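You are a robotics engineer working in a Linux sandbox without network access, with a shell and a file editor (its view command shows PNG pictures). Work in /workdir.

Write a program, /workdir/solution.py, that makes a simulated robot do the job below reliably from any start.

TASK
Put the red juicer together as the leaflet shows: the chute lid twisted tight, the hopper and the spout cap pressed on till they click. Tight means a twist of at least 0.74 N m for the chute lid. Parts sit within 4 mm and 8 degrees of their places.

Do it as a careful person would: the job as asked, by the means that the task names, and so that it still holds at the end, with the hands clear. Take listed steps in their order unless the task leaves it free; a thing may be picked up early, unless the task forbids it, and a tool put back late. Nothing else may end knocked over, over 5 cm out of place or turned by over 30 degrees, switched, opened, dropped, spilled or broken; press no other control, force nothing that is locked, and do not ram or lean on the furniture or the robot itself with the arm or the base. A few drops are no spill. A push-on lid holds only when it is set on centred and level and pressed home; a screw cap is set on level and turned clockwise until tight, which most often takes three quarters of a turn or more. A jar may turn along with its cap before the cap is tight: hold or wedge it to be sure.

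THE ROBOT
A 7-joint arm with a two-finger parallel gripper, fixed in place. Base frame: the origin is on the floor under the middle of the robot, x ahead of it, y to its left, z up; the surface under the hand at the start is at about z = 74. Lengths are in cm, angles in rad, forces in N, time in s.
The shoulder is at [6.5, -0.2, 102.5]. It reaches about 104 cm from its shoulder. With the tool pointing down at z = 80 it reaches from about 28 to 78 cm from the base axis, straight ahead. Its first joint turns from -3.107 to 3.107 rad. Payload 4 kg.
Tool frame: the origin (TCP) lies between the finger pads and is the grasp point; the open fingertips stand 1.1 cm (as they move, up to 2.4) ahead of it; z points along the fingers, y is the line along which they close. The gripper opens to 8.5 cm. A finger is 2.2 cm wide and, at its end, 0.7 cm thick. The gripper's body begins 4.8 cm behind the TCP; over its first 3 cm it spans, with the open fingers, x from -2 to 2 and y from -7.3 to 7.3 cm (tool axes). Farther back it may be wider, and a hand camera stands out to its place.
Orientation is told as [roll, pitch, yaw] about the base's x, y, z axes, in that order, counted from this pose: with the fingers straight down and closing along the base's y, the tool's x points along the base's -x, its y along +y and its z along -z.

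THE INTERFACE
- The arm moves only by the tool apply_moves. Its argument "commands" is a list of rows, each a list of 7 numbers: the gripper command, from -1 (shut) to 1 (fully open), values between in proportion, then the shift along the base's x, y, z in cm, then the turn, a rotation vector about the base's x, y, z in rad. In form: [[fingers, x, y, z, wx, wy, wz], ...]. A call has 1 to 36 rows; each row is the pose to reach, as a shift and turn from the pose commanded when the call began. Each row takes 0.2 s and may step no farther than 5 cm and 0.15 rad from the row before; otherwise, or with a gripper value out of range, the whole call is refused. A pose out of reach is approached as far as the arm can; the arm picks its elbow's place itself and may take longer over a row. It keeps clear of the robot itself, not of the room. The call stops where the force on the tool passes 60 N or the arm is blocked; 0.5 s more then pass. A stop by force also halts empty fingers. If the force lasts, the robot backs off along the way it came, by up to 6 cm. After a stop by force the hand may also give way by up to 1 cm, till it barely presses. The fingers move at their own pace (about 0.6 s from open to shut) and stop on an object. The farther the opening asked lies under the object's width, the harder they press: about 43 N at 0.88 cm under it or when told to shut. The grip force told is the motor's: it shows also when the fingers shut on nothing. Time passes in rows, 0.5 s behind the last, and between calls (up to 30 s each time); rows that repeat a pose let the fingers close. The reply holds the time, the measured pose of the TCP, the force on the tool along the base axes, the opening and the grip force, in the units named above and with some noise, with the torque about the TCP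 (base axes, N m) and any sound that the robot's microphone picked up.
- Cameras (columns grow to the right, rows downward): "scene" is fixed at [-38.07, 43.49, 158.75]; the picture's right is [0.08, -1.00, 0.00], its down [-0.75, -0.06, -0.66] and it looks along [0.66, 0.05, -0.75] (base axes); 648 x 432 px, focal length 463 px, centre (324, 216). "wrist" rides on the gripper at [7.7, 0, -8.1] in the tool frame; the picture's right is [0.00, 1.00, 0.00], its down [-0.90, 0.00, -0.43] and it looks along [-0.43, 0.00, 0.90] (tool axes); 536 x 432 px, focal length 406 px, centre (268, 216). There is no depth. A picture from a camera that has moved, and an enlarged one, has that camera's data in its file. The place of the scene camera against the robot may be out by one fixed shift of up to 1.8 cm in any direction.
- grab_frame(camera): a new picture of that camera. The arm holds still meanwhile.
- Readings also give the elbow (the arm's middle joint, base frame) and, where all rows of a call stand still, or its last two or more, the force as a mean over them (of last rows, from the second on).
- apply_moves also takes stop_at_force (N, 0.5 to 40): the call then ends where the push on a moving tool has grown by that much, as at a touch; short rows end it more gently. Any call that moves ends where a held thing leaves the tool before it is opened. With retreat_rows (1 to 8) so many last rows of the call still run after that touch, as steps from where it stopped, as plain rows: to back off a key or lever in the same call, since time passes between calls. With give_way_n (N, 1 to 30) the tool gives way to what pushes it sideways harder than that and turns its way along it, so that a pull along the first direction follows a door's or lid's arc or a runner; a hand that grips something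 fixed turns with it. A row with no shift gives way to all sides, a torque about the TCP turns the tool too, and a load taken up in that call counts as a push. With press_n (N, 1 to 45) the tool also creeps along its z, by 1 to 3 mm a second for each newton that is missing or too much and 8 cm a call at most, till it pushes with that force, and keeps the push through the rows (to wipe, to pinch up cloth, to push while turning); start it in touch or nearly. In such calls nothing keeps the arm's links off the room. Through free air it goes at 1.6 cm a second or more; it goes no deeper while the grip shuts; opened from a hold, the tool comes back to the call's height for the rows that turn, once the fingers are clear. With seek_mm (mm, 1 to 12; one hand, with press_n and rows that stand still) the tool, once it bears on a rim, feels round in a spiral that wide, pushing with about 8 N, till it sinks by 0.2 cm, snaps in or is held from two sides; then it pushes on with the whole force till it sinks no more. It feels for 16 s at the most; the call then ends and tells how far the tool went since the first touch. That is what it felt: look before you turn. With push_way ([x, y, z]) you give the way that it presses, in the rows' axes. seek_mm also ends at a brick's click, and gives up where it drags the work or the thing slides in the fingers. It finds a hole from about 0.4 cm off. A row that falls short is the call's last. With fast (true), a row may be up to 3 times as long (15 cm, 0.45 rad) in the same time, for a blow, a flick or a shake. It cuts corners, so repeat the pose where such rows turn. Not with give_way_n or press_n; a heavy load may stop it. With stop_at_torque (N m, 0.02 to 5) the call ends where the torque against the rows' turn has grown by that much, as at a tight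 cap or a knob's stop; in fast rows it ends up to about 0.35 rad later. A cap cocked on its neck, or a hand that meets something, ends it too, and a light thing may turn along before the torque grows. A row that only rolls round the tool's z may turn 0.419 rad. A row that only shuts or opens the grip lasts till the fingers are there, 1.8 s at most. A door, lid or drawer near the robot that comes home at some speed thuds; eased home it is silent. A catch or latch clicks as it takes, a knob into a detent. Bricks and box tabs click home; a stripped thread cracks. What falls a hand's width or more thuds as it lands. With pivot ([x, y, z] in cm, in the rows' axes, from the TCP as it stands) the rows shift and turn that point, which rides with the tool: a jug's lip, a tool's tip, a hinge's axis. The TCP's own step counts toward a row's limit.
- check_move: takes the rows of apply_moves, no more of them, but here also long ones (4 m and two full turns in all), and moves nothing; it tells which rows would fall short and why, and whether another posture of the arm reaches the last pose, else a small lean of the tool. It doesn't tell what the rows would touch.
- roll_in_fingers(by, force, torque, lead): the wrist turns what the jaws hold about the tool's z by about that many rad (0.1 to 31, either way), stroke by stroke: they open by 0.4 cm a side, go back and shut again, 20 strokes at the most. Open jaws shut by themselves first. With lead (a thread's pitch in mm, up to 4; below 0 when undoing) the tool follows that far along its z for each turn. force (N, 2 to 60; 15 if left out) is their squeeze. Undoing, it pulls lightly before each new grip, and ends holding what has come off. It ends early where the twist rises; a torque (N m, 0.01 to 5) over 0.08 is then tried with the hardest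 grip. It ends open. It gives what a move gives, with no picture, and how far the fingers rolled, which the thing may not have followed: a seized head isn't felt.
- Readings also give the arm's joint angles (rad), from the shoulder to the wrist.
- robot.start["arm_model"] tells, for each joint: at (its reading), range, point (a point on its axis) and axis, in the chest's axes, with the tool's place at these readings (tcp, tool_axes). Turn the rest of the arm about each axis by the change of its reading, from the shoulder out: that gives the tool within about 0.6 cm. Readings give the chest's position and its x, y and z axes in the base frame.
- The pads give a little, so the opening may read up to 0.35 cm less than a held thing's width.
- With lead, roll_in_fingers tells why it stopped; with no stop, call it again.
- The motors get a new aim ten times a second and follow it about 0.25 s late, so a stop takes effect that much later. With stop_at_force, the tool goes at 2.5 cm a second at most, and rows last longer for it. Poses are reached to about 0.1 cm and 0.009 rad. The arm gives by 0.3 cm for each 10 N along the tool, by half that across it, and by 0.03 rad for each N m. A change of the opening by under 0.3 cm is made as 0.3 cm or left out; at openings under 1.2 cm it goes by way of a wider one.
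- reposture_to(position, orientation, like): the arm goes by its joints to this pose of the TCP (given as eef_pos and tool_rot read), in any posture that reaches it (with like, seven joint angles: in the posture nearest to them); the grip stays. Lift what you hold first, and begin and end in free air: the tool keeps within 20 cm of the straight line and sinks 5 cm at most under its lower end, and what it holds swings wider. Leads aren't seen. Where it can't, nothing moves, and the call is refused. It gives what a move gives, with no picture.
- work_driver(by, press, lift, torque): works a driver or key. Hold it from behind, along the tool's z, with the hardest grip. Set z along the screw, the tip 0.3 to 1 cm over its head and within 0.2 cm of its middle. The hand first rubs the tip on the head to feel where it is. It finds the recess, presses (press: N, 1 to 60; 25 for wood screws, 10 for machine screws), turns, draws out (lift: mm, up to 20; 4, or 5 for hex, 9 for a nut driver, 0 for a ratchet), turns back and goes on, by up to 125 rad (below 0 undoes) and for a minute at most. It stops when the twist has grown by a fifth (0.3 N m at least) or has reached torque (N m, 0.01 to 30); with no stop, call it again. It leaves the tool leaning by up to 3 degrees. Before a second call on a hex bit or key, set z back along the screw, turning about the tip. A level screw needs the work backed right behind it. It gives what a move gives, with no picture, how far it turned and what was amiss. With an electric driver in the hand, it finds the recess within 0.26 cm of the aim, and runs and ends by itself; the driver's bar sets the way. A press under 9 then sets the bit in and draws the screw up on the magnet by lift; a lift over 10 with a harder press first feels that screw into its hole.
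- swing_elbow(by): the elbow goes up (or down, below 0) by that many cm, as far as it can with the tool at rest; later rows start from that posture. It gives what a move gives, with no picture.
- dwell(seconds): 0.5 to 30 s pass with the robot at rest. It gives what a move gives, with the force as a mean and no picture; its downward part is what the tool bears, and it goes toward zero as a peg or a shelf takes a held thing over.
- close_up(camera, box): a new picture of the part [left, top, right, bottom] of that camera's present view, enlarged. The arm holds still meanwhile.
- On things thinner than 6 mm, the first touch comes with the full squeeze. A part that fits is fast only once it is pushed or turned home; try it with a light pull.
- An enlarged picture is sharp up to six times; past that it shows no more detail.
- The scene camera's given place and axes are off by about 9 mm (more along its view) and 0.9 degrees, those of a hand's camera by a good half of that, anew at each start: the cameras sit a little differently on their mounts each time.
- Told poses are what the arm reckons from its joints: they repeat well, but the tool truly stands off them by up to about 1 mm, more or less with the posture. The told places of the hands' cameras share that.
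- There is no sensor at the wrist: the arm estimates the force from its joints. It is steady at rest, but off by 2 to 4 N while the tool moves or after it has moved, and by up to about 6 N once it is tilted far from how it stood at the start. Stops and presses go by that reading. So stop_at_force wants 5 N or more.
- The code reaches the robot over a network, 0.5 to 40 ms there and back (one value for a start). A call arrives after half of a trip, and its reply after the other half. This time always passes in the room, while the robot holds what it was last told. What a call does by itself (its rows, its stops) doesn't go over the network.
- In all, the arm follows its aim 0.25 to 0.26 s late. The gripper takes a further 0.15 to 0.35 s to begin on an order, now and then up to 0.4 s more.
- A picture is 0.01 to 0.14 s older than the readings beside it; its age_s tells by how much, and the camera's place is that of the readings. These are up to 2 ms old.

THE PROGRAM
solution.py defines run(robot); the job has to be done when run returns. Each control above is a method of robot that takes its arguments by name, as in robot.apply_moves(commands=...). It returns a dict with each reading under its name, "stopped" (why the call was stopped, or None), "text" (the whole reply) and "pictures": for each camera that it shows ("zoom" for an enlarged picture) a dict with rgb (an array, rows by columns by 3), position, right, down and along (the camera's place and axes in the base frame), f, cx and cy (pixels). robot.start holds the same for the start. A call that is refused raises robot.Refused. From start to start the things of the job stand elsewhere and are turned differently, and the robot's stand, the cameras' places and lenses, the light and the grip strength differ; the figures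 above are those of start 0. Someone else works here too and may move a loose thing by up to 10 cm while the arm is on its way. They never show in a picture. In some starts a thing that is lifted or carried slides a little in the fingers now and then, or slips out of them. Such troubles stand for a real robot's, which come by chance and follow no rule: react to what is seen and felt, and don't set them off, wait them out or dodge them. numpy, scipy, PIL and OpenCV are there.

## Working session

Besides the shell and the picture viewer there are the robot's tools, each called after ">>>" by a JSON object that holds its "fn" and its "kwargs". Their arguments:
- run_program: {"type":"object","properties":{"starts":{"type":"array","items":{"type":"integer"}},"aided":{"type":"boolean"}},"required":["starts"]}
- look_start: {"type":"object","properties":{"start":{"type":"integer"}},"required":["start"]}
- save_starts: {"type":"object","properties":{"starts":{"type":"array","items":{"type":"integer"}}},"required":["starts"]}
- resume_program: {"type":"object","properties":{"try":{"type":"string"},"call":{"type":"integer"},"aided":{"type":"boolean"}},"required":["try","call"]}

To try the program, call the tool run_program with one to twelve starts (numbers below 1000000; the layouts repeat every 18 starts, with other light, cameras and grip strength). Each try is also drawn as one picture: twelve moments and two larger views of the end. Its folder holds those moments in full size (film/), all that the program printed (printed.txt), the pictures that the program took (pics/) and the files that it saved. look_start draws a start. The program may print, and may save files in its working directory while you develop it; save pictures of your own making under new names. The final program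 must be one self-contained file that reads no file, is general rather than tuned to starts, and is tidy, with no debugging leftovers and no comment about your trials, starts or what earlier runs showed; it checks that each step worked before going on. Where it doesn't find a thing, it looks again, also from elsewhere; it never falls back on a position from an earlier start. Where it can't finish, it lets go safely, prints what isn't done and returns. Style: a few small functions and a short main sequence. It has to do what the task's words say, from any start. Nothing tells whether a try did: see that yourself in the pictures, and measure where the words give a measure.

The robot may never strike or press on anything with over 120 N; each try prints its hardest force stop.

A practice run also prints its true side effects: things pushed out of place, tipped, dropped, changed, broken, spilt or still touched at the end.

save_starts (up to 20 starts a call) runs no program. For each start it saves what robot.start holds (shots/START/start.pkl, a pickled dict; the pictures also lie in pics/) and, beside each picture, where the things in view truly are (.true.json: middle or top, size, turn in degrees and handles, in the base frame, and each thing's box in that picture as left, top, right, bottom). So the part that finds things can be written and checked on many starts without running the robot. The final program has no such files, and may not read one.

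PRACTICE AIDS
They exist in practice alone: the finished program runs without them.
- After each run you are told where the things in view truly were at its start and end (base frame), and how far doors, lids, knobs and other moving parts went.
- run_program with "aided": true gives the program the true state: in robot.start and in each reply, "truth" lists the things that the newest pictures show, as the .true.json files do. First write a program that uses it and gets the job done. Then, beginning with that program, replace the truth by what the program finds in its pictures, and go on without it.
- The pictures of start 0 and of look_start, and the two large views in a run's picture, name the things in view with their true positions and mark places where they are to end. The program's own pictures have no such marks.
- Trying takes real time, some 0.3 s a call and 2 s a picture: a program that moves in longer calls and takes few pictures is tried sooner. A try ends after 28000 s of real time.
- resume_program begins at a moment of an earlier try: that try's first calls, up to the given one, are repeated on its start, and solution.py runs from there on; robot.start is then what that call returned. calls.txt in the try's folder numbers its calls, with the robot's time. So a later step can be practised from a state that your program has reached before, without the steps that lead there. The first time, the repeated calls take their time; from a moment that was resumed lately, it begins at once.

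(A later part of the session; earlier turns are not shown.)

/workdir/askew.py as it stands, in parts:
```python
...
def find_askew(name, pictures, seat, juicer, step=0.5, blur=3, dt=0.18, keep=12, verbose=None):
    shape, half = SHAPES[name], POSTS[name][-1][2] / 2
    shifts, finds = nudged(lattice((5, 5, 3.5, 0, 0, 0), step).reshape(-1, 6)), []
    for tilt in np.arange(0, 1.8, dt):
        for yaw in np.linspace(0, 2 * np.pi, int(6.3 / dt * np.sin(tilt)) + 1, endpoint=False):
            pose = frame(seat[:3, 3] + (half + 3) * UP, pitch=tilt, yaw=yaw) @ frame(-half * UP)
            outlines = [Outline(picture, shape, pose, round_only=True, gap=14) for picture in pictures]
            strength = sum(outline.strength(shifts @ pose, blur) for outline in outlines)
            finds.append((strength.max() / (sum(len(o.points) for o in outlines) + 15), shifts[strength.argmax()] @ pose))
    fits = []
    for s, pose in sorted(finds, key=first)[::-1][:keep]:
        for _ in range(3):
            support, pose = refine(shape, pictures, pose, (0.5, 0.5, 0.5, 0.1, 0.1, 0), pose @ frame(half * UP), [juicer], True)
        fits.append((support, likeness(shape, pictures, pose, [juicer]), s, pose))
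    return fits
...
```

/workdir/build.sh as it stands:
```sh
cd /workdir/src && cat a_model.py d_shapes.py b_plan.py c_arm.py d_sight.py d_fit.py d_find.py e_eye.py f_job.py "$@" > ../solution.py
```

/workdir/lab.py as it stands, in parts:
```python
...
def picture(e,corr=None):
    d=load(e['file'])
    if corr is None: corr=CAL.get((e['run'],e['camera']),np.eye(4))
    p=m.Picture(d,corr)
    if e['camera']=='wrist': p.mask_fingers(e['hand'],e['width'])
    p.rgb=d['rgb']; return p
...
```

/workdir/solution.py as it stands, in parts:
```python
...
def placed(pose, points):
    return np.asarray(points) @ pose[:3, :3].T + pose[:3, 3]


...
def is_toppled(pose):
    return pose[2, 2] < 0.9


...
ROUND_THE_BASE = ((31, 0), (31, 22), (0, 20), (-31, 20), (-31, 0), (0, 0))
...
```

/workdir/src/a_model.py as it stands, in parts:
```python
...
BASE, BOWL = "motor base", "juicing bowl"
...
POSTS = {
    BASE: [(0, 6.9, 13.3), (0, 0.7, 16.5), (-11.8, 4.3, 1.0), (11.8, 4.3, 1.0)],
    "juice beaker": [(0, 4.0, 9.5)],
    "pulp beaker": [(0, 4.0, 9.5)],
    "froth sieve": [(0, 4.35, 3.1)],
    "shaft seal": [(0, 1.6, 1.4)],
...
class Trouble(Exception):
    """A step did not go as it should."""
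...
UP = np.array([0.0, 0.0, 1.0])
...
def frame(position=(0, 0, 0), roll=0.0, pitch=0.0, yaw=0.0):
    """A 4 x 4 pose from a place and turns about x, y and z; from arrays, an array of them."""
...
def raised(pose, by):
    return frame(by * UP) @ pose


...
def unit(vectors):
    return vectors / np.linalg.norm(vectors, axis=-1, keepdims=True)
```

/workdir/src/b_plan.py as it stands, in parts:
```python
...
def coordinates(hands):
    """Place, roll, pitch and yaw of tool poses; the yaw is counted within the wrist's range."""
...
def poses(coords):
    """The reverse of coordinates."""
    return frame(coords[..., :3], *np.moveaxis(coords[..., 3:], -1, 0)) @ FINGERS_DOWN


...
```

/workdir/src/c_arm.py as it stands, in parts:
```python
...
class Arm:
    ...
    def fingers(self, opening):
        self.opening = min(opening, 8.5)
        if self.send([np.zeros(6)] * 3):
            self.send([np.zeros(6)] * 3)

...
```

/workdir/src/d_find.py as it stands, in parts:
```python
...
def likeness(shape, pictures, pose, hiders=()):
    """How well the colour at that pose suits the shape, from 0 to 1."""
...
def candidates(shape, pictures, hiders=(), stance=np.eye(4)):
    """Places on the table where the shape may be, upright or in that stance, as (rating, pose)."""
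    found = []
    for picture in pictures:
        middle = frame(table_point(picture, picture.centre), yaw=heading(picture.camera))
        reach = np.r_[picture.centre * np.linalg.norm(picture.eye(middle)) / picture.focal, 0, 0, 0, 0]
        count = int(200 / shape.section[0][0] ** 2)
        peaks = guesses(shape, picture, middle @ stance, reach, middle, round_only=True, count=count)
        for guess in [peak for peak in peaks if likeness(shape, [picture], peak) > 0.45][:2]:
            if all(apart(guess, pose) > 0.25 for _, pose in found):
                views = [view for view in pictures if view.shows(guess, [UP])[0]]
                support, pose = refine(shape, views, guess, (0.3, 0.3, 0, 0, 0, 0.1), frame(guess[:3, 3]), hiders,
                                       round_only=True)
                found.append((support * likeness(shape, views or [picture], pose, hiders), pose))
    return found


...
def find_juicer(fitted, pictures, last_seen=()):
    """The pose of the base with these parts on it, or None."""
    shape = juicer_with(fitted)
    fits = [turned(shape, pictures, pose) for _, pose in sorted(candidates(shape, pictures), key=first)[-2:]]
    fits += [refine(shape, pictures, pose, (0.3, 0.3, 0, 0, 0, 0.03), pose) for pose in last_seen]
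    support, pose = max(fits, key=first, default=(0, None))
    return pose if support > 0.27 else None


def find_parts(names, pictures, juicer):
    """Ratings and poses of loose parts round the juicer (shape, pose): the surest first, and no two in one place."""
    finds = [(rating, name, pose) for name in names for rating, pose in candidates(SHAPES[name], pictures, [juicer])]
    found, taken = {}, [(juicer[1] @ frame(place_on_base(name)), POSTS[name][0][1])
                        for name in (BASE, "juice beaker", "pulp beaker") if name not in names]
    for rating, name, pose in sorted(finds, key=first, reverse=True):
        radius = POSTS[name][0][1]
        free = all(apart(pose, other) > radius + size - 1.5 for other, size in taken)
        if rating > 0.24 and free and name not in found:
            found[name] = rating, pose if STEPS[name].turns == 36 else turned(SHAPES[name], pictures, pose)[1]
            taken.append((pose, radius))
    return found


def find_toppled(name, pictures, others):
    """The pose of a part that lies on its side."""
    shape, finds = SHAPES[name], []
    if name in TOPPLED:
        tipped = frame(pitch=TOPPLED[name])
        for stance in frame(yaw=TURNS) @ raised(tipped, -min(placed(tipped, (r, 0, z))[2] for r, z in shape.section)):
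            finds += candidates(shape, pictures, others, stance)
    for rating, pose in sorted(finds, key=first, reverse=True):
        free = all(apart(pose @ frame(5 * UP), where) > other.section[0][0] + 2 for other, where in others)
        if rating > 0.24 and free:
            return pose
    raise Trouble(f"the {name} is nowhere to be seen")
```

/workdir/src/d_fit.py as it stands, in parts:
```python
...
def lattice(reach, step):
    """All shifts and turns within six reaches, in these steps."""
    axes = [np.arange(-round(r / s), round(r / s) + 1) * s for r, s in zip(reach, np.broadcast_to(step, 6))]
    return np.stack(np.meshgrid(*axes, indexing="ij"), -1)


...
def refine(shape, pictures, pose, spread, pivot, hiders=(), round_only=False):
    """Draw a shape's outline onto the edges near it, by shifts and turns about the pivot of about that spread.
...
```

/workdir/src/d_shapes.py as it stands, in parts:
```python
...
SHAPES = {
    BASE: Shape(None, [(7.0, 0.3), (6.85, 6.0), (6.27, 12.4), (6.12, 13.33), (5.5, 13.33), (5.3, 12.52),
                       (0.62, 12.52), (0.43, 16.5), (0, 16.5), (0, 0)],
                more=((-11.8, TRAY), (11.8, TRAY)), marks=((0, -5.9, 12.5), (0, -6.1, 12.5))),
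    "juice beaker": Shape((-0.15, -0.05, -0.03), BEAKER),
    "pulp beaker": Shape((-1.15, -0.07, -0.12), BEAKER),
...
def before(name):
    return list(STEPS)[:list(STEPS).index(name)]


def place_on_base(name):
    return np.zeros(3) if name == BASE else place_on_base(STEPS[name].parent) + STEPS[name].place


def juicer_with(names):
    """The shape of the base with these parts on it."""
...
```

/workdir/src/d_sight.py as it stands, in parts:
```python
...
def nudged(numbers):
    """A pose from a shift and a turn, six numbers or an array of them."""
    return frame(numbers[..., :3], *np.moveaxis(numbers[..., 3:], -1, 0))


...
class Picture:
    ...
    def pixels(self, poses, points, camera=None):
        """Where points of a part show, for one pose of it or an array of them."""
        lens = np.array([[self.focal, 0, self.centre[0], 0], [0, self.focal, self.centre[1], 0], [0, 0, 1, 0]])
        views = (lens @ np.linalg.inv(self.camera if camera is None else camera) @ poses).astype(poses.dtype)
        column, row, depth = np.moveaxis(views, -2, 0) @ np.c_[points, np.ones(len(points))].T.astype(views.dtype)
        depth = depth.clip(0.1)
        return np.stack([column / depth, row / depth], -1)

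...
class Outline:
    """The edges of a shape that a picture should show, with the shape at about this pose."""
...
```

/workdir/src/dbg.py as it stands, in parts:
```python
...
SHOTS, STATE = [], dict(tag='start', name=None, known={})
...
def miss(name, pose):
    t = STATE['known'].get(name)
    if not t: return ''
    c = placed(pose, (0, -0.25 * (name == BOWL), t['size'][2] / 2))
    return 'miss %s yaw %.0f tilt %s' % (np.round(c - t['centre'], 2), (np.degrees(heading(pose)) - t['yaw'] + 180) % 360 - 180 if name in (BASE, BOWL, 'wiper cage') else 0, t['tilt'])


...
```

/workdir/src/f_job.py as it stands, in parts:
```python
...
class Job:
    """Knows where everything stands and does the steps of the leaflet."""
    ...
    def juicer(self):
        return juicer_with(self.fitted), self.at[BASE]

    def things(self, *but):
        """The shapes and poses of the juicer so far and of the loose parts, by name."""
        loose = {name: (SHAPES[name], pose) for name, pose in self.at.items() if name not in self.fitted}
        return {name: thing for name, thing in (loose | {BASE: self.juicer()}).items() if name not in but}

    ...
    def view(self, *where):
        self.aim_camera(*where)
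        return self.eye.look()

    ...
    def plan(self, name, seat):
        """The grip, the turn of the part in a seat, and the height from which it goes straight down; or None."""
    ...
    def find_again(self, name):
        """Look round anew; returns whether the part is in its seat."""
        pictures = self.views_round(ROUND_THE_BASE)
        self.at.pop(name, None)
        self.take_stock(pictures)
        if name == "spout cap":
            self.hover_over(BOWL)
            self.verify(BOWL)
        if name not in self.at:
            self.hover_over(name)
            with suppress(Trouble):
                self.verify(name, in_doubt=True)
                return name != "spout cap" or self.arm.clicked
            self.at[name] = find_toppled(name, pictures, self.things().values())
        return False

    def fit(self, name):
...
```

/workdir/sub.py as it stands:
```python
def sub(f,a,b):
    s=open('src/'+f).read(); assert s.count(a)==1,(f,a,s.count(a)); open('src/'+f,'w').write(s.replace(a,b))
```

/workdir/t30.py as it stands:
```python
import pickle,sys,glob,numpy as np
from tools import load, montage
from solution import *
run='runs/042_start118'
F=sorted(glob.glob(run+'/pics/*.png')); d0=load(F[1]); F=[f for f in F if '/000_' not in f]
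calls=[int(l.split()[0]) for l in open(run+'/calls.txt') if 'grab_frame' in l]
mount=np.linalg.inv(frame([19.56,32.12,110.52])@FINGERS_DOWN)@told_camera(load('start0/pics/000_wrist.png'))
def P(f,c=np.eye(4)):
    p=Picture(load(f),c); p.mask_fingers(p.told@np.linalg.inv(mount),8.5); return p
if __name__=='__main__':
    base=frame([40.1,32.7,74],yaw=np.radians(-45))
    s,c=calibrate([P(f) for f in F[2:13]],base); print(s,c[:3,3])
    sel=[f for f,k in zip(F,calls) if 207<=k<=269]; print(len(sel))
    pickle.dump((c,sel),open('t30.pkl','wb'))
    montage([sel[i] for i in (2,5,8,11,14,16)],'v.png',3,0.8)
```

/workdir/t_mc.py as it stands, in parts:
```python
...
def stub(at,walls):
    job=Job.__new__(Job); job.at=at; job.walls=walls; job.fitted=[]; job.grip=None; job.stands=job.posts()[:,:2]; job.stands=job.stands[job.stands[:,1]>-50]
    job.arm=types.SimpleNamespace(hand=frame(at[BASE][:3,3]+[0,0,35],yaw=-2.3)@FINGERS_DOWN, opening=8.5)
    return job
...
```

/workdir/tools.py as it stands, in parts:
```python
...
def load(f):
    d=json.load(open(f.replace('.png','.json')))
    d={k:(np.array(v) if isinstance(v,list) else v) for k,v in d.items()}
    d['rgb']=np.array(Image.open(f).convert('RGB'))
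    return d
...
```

View /workdir/v.png

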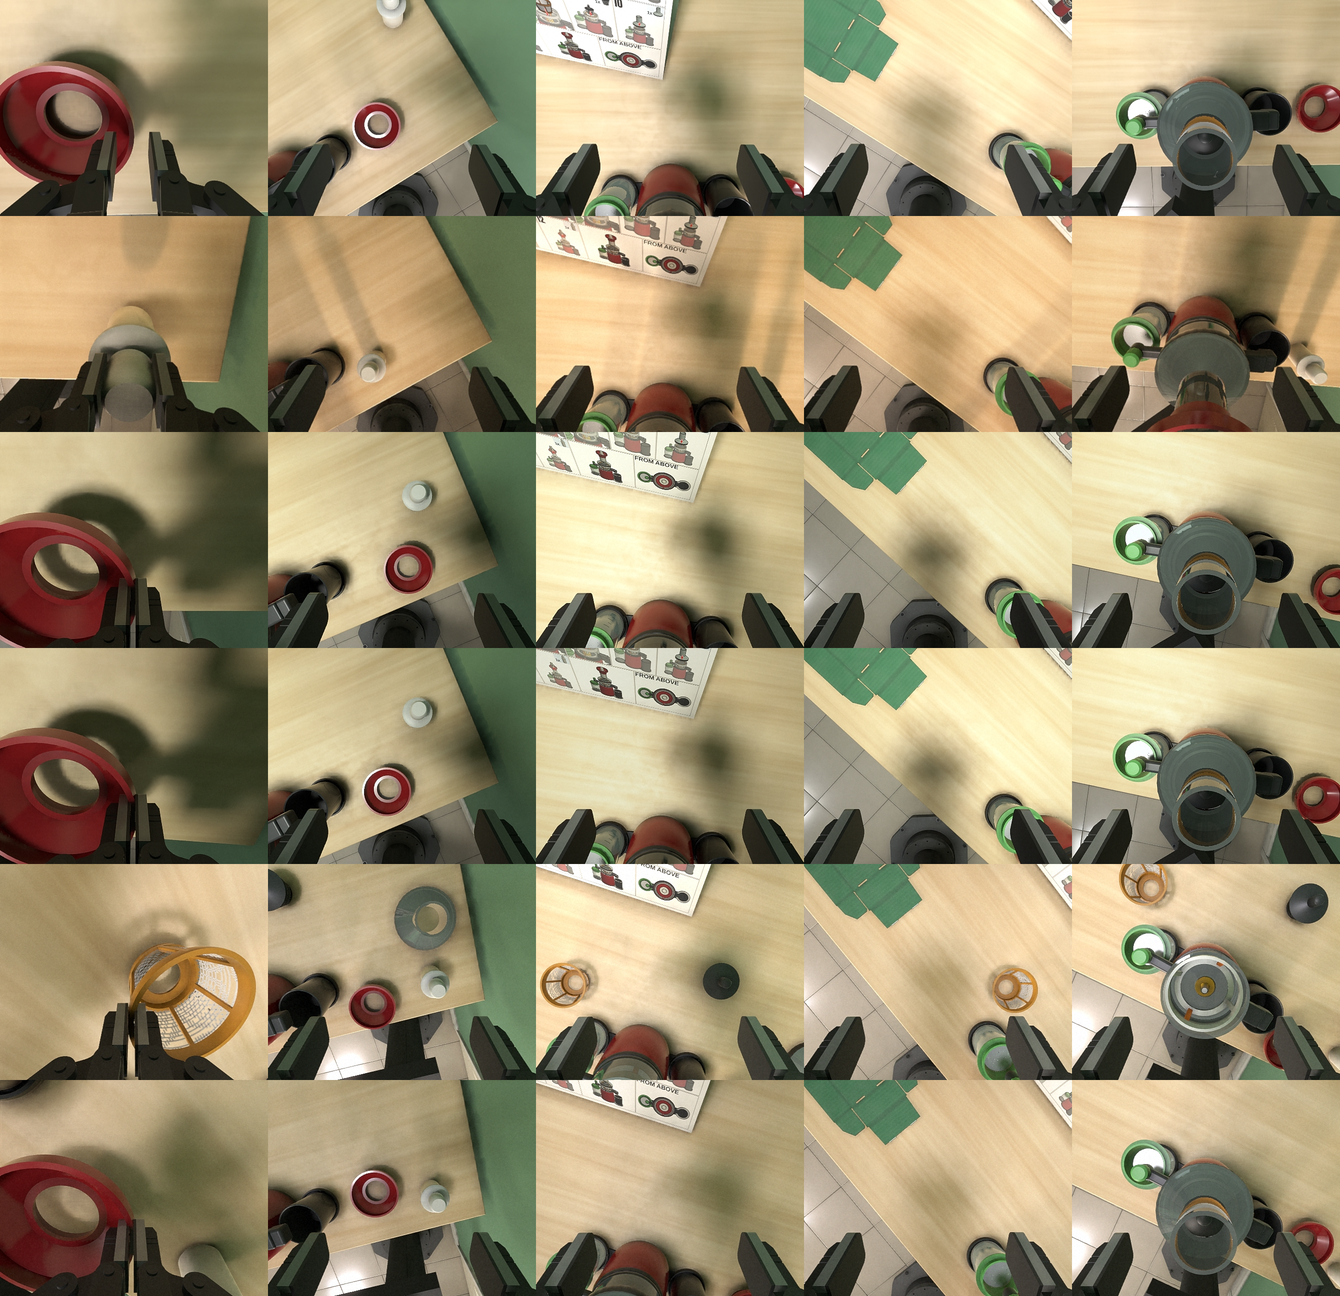

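```bash
cd /workdir && cat > t32.py <<'E'
import glob,pickle,os,numpy as np,re
from solution import *
import collections
R=collections.defaultdict(list)
for r in sorted(glob.glob('runs/02[4-9]*')+glob.glob('runs/03*')+glob.glob('runs/04*')):
    try: L=pickle.load(open(r+'/log.pkl','rb'))
    except Exception: continue
    for e in L:
        if 'grip' in e['tag'] and e['name'] in e['truth'] and e.get('grip') is not None:
            t=e['truth'][e['name']]; p=e['hand']@np.linalg.inv(e['grip'])
            if is_toppled(p): continue
            dz=t['centre'][2]-placed(p,(0,0,t['size'][2]/2))[2]
            R[e['name']].append((r[5:],e['call'],round(float(dz),2),t['tilt'],e['width']))
for n,v in R.items():
    dz=np.array([x[2] for x in v]); print(n,len(v),'median dz %.2f'%np.median(dz),'tilt',np.percentile([x[3] for x in v],[50,90,100]),'width',np.percentile([x[4] for x in v],[5,50,95]).round(2),[x for x in v if abs(x[2]-np.median(dz))>0.3 or x[3]>4])
E
python t32.py; grep -h "slipped out" -B8 runs/024_start54/log.txt runs/025_start63/log.txt | cut -c1-330
```

```text
juice beaker 121 median dz -0.01 tilt [0. 1. 1.] width [7.75 7.87 7.92] []
pulp beaker 119 median dz -0.03 tilt [0. 0. 1.] width [7.74 7.87 7.92] [('025_start60', 64, -2.02, 0, 7.74), ('025_start60', 67, 0.45, 0, 7.74), ('027_start80', 101, 0.63, 0, 7.88)]
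froth sieve 114 median dz -0.06 tilt [0. 1. 3.] width [7.04 7.15 7.17] []
shaft seal 119 median dz 0.02 tilt [0. 1. 1.] width [2.99 3.04 3.09] [('024_start52', 106, -18.15, 0, 2.93)]
juicing bowl 116 median dz -0.04 tilt [0. 1. 5.] width [0.36 0.4  0.51] [('024_start49', 125, -0.6, 1, 0.4), ('024_start54', 126, -0.48, 1, 0.36), ('024_start55', 151, -0.38, 2, 0.45), ('025_start55', 138, -0.4, 5, 0.48), ('027_start87', 162, -0.63, 0, 0.36), ('029_start97', 135, -0.74, 1, 0.36)]
spout cap 115 median dz 0.01 tilt [0. 1. 1.] width [2.32 2.37 2.41] [('028_start89', 168, 0.35, 1, 2.36), ('039_start4', 157, -2.02, 0, 7.88), ('039_start4', 159, -4.15, 0, 7.88)]
wiper cage 102 median dz 0.00 tilt [0. 1. 4.] width [0.43 0.45 0.53] [('025_start56', 215, -0.98, 4, 0.44), ('028_start93', 183, -0.34, 1, 0.45), ('030_start95', 177, -0.64, 2, 0.43)]
cone strainer 95 median dz -0.04 tilt [1.  1.6 3. ] width [0.35 0.43 0.49] [('025_start55', 301, -0.45, 2, 0.35), ('025_start66', 200, -0.74, 3, 0.36)]
screw auger 104 median dz -0.01 tilt [0. 1. 1.] width [1.83 1.88 1.89] [('024_start46', 218, -0.4, 0, 1.84)]
chute lid 97 median dz -0.02 tilt [ 0.  1. 36.] width [5.47 5.56 5.61] [('025_start38', 324, -1.77, 36, 5.47), ('025_start38', 361, -0.43, 1, 5.52)]
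feed hopper 95 median dz 0.00 tilt [0. 0. 1.] width [0.33 0.4  0.48] []
food pusher 91 median dz -0.01 tilt [0. 1. 1.] width [2.91 2.96 3.  ] [('025_start60', 331, -0.57, 0, 2.91), ('028_start90', 418, -1.87, 1, 2.92)]
 #292 picture 67 set_in grasp locate look
   fit feed hopper 0.75 miss [-0.05 -0.03  0.04] yaw 0 tilt 0
 #293 apply 3 [34.94, 21.69, 81.61] [-0.002, -0.003, -2.154] F [-0.3, -1.6, 0.9] T [0.27, -0.05, 0.01] w 2.12 0.0 q 0.7 0.5 0.1 2.1 -0.1 0.6 0.5 
 #294 picture 68 set_in grasp locate look
   fit feed hopper 0.63 miss [-0.03 -0.02  0.03] yaw 0 tilt 0
 #295 apply 4 8 [34.96, 21.61, 79.83] [0.004, 0.007, -2.154] F [0.2, -0.8, 1.5] T [0.1, -0.07, 0.05] w 2.12 0.2 q 0.7 0.5 0.1 2.1 -0.1 0.5 0.5 
 #296 apply 3 [34.96, 21.61, 79.83] [0.004, 0.007, -2.154] F [0.1, -0.8, 1.4] T [0.13, -0.09, 0.03] w 0.48 41.8 q 0.7 0.5 0.1 2.1 -0.1 0.5 0.5 ['mean force: [0.17, -0.79, 1.45]']
 #297 apply 3 [34.92, 21.58, 81.82] [0.004, 0.007, -2.154] F [-0.4, -0.8, -0.4] T [0.09, 0.02, 0.14] w 0.0 33.4 q 0.8 0.5 0.2 2.1 -0.1 0.5 0.5 ['stopped in row 3: the held thing left the tool; the commanded pose is now the measured one']
Trying again: the part has slipped out of the fingers.
--
 #207 picture 51 set_in grasp locate look
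   fit cone strainer 0.69 miss [ 0.01 -0.02  0.03] yaw 0 tilt 0
 #208 apply 4 8 [42.03, 59.0, 81.02] [-0.258, -0.004, -2.356] F [2.3, -1.3, 0.4] T [0.39, 0.38, 0.01] w 2.27 0.1 q 0.8 1.1 -0.3 0.8 -0.0 1.2 -0.1 
 #209 apply 3 [42.03, 58.98, 81.04] [-0.265, 0.003, -2.356] F [1.5, -1.5, 0.4] T [0.32, 0.31, -0.02] w 0.41 36.7 q 0.8 1.1 -0.3 0.8 -0.0 1.2 -0.1 ['mean force: [1.65, -1.27, 0.26]']
 #210 apply 3 [42.03, 59.04, 83.03] [-0.263, 0.003, -2.356] F [2.0, 0.2, 0.1] T [0.22, 0.36, -0.09] w 0.41 36.1 q 0.8 1.1 -0.3 0.8 -0.0 1.2 -0.1 
 #211 picture 52 fit set_in grip look
   fit cone strainer 0.63 miss [0.03 0.01 0.02] yaw 0 tilt 1
 #212 apply 12 [44.15, 47.31, 95.39] [-0.262, 0.004, -2.362] F [1.5, -0.9, -0.2] T [0.39, 0.33, 0.03] w 0.0 31.9 q 0.6 0.8 -0.3 1.0 -0.0 1.3 -0.0 ['stopped in row 7: the held thing left the tool; the commanded pose is now the measured one']
Trying again: the part has slipped out of the fingers.
```

```bash
cd /workdir && cp -r src old/src_042 && python - <<'E'
s=open('askew.py').read()
s=s.replace("    shifts, finds =","""    for picture in pictures:
        for column, row in picture.pixels(juicer[1], Outline(picture, *juicer, gap=2).points).astype(int):
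            picture.edges[row - 2:row + 3, column - 2:column + 3] = 0
    shifts, finds =""")
open('askew.py','w').write(s)
E
OMP_NUM_THREADS=1 python askew.py; cat src/skip.py
```

```text
0.09 like 0.34 coarse 0.070 [40.1 32.4 93.1] [-0.71  0.7  -0.06]
0.13 like 0.74 coarse 0.070 [40.7 31.2 92.2] [-0.41  0.7   0.59]
0.14 like 0.68 coarse 0.069 [40.8 31.2 92.5] [-0.47  0.65  0.6 ]
0.13 like 0.85 coarse 0.068 [40.6 31.4 92.8] [-0.48  0.72  0.49]
0.06 like 0.32 coarse 0.065 [45.  33.5 91.4] [-0.9  -0.42  0.15]
0.07 like 0.35 coarse 0.065 [39.6 33.2 91.1] [-0.14  0.09  0.99]
0.11 like 0.80 coarse 0.065 [40.7 31.5 92.8] [-0.44  0.75  0.5 ]
0.08 like 0.80 coarse 0.063 [40.6 32.3 92.5] [0.19 0.   0.98]
0.10 like 0.36 coarse 0.062 [39.1 32.7 89.9] [-0.17  0.32  0.93]
0.07 like 0.81 coarse 0.061 [40.1 32.6 92.7] [ 0.07 -0.35  0.94]
0.06 like 0.39 coarse 0.061 [45.2 34.  90.6] [-0.81 -0.56  0.15]
0.11 like 0.77 coarse 0.061 [40.2 33.2 92.9] [ 0.74 -0.67 -0.05]
17.087376356124878

_step1 = Job.fit
def _skip(self, name):
    try: _step1(self, name)
    except Trouble as t:
        say('   GAVE UP', name, t, STATE['known'].get(name))
        if name in (BOWL, 'chute lid', 'juice beaker', 'feed hopper'): raise
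        del STEPS[name]; self.at.pop(name, None)
_again = Job.find_again
def _count(self, name):
    STATE[name] = STATE.get(name, 0) + 1
    if STATE[name] > 3: raise Trouble('enough')
    r = _again(self, name); t = STATE['known'].get(name); say('   FOUND', name, r, t['centre'], 'tilt', t['tilt'], miss(name, self.at[name])); return r
_plan = Job.plan
def _p(self, name):
    r = _plan(self, name)
    if is_toppled(self.at[name]): say('   PLAN', coordinates(self.at[name] @ r[0]).round(2), coordinates(r[1] @ r[0]).round(2))
    return r
Job.fit, Job.find_again, Job.plan = _skip, _count, _p
def _run(robot):
    job = Job(robot)
    try:
        job.get_bearings()
        for name in list(STEPS): job.fit(name)
        say('end')
    except Trouble as t: say('Stopped', t)
#, lambda r, n, *a: dbg('   toppled', n, miss(n, r)))
```

```bash
cd /workdir && PYTHONPATH=. python - <<'E'
from sub import sub
sub('d_find.py','''    """The pose of a part that lies on its side."""''','''    """The pose of a part that lies on its side on the table, or None."""''')
sub('d_find.py','''            return pose
    raise Trouble(f"the {name} is nowhere to be seen")
''','''            return pose
    return None


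def find_askew(name, pictures, seat, juicer):
    """The pose of a part that has fallen onto the juicer (shape, pose) near its seat, or None."""
    shape, middle = SHAPES[name], frame(POSTS[name][-1][2] / 2 * UP)
    shifts, rough, fits = nudged(lattice((5, 5, 3.5, 0, 0, 0), 0.5).reshape(-1, 6)), [], []
    for tilt in np.arange(0, 1.8, 0.18):
        for yaw in np.linspace(0, 2 * np.pi, int(35 * np.sin(tilt)) + 1, endpoint=False):
            pose = raised(seat, 3.2) @ middle @ frame(pitch=tilt, yaw=yaw) @ np.linalg.inv(middle)
            outlines = [Outline(picture, shape, pose, round_only=True, gap=14) for picture in pictures]
            strength = sum(outline.strength(shifts @ pose, 3) for outline in outlines)
            pose, points = shifts[strength.argmax()] @ pose, sum(len(outline.points) for outline in outlines)
            rough.append((strength.max() / (points + 15) * likeness(shape, pictures, pose), pose))
    for _, pose in sorted(rough, key=first)[-25:]:
        for _ in range(3):
            support, pose = refine(shape, pictures, pose, (0.5, 0.5, 0.5, 0.1, 0.1, 0), pose @ middle, [juicer], True)
        fits.append((support * likeness(shape, pictures, pose), pose))
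    rating, pose = max(fits, key=first)
    return pose if rating > 0.24 else None
''')
sub('f_job.py','''            self.at[name] = find_toppled(name, pictures, self.things().values())
        return False
''','''            self.at[name] = self.find_fallen(name, pictures)
        return False

    def find_fallen(self, name, pictures):
        """The pose of a part that lies on the table or askew on the juicer."""
        pose, seat = find_toppled(name, pictures, self.things().values()), self.seat(name)
        if pose is None:
            views = [self.view(seat[:3, 3] + 4 * UP, 30, turn, pitch) for turn, pitch in ((0, 0.4), (2, 0.1), (-2, 0.1))]
            pose = find_askew(name, views, seat, self.juicer())
        if pose is None:
            raise Trouble(f"the {name} is nowhere to be seen")
        return pose
''')
open('src/late.py','w').write('''
# practice only: let parts fall at the end of the carry, once each, to exercise the recovery
_travel, DROPPED = Job.travel, set()
ORDER = ['shaft seal', 'juicing bowl', 'wiper cage', 'cone strainer', 'screw auger', 'chute lid', 'feed hopper', 'food pusher']
def _drop(self, goal, name=None):
    if 'rng' not in STATE:
        STATE['rng'] = np.random.default_rng(int(abs(self.arm.robot.start['pictures']['wrist']['rgb'].astype(int).sum())) % 100000)
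        STATE['drop'] = ORDER[STATE['rng'].choice([0, 1, 2, 2, 3, 3, 4, 5]):]
    if name in STATE['drop'] and name not in DROPPED:
        DROPPED.add(name); arm = self.arm; d = STATE['rng'].uniform(1.0, 4.5)
        _travel(self, frame(d * unit((arm.hand - goal)[:3, 3] * [1, 1, 0])) @ goal, name)
        say('   DROP', name, 'off %.1f' % d)
        arm.fingers(min(8.5, arm.width + 1.5)); arm.held = 0.0
        raise Trouble('dropped for the test')
    _travel(self, goal, name)
_again = Job.find_again
def _count(self, name):
    STATE[name] = STATE.get(name, 0) + 1
    if STATE[name] > 2: raise Trouble('enough')
    try: r = _again(self, name)
    except Trouble:
        t = STATE['known'].get(name); say('   LOST', name, (placed(np.linalg.inv(self.seat(name)), t['centre']) - t['size'][2] / 2 * UP).round(1), 'tilt', t['tilt']); STATE[name] = 9; raise
    t = STATE['known'].get(name); say('   FOUND', name, r, (placed(np.linalg.inv(self.seat(name)), t['centre']) - t['size'][2] / 2 * UP).round(1), 'tilt', t['tilt'], '%.0f' % np.degrees(np.arccos(self.at[name][2, 2].clip(-1, 1))), miss(name, self.at[name])[:26]); return r
Job.travel, Job.find_again = _drop, _count
''')
E
sh build.sh; cat > t33.py <<'E'
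from t30 import *
import time,types
c,sel=pickle.load(open('t30.pkl','rb')); pics=[P(sel[i],c) for i in (5,11,14)]
base=frame([40.1,32.7,74],yaw=np.radians(-45)); name='cone strainer'
t0=time.time(); p=find_askew(name,pics,base@frame(place_on_base(name)),(juicer_with(before(name)),base)); print(p.round(2),time.time()-t0)
from t_mc import stub
at={BASE:base,name:p}|{n:base@frame(place_on_base(n)) for n in before(name)}
job=stub(at,np.zeros((0,4))); job.fitted=before(name); r=job.plan(name,job.seat(name)); print(r and (coordinates(p@r[0]).round(2),coordinates(r[1]@r[0]).round(2)))
E
OMP_NUM_THREADS=1 python t33.py
```

```text
Traceback (most recent call last):
  File "/workdir/t33.py", line 5, in <module>
    t0=time.time(); p=find_askew(name,pics,base@frame(place_on_base(name)),(juicer_with(before(name)),base)); print(p.round(2),time.time()-t0)
                                                                                                                    ^^^^^^^
AttributeError: 'NoneType' object has no attribute 'round'
```

```bash
cd /workdir && PYTHONPATH=. python - <<'E'
s=open('src/d_find.py').read()
a=s.index("def find_askew")
s=s[:a]+'''def find_askew(name, pictures, seat, juicer):
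    """The pose of a part that has fallen onto the juicer (shape, pose) near its seat, or None."""
    shape, middle = SHAPES[name], frame(POSTS[name][-1][2] / 2 * UP)

    def best_of(poses, blur):
        outlines = [Outline(picture, shape, poses[len(poses) // 2], round_only=True, gap=14) for picture in pictures]
        strength = sum(outline.strength(poses, blur) for outline in outlines)
        pose, points = poses[strength.argmax()], sum(len(outline.points) for outline in outlines)
        return strength.max() / (points + 15) * likeness(shape, pictures, pose), pose

    shifts = nudged(lattice((5, 5, 3.5, 0, 0, 0), 0.5).reshape(-1, 6)) @ raised(seat, 3.2) @ middle
    tilts = [frame(pitch=tilt, yaw=yaw) for tilt in np.arange(0, 1.8, 0.18)
             for yaw in np.linspace(0, 2 * np.pi, int(35 * np.sin(tilt)) + 1, endpoint=False)]
    rough = sorted((best_of(shifts @ tilt @ np.linalg.inv(middle), 3) for tilt in tilts), key=first)[-25:]
    near = middle @ nudged(lattice((0.8, 0.8, 0.8, 0.12, 0.12, 0), [0.2] * 3 + [0.06] * 3).reshape(-1, 6))
    _, pose = max((best_of(pose @ near @ np.linalg.inv(middle), 1) for _, pose in rough), key=first)
    support, pose = refine(shape, pictures, pose, (0.3, 0.3, 0.3, 0.05, 0.05, 0), pose @ middle, [juicer], True)
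    return pose if support > 0.33 else None
'''
open('src/d_find.py','w').write(s)
E
sh build.sh; OMP_NUM_THREADS=1 python t33.py
```

```text
[[-3.100e-01 -8.300e-01 -4.600e-01  4.233e+01]
 [ 4.900e-01 -5.500e-01  6.700e-01  2.946e+01]
 [-8.100e-01 -2.000e-02  5.800e-01  9.222e+01]
 [ 0.000e+00  0.000e+00  0.000e+00  1.000e+00]] 21.284621715545654
(array([ 3.562e+01,  3.124e+01,  9.728e+01, -4.000e-02,  7.200e-01,
       -3.840e+00]), array([37.06, 29.15, 94.82, -0.27, -0.2 , -3.87]))
```

```bash
cd /workdir && cat >> src/late.py <<'E'
def _high(): 
    t = STATE['known'].get(STATE['name']); return STATE['name'] in DROPPED and t['centre'][2] > 84
_stock, _top, _round = Job.take_stock, find_toppled, Job.views_round
Job.take_stock = lambda self, p: None if _high() else _stock(self, p)
find_toppled = lambda *a: None if _high() else _top(*a)
def _vr(self, spots):
    if STATE['name'] in DROPPED and spots is ROUND_THE_BASE:
        p = _round(self, [(0, 0)])
        return p if _high() else p + _round(self, spots[:-1])
    return _round(self, spots)
Job.views_round = _vr
E
sh build.sh dbg.py late.py; python -c "import ast;ast.parse(open('solution.py').read())"
```

```text
(no output)
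```

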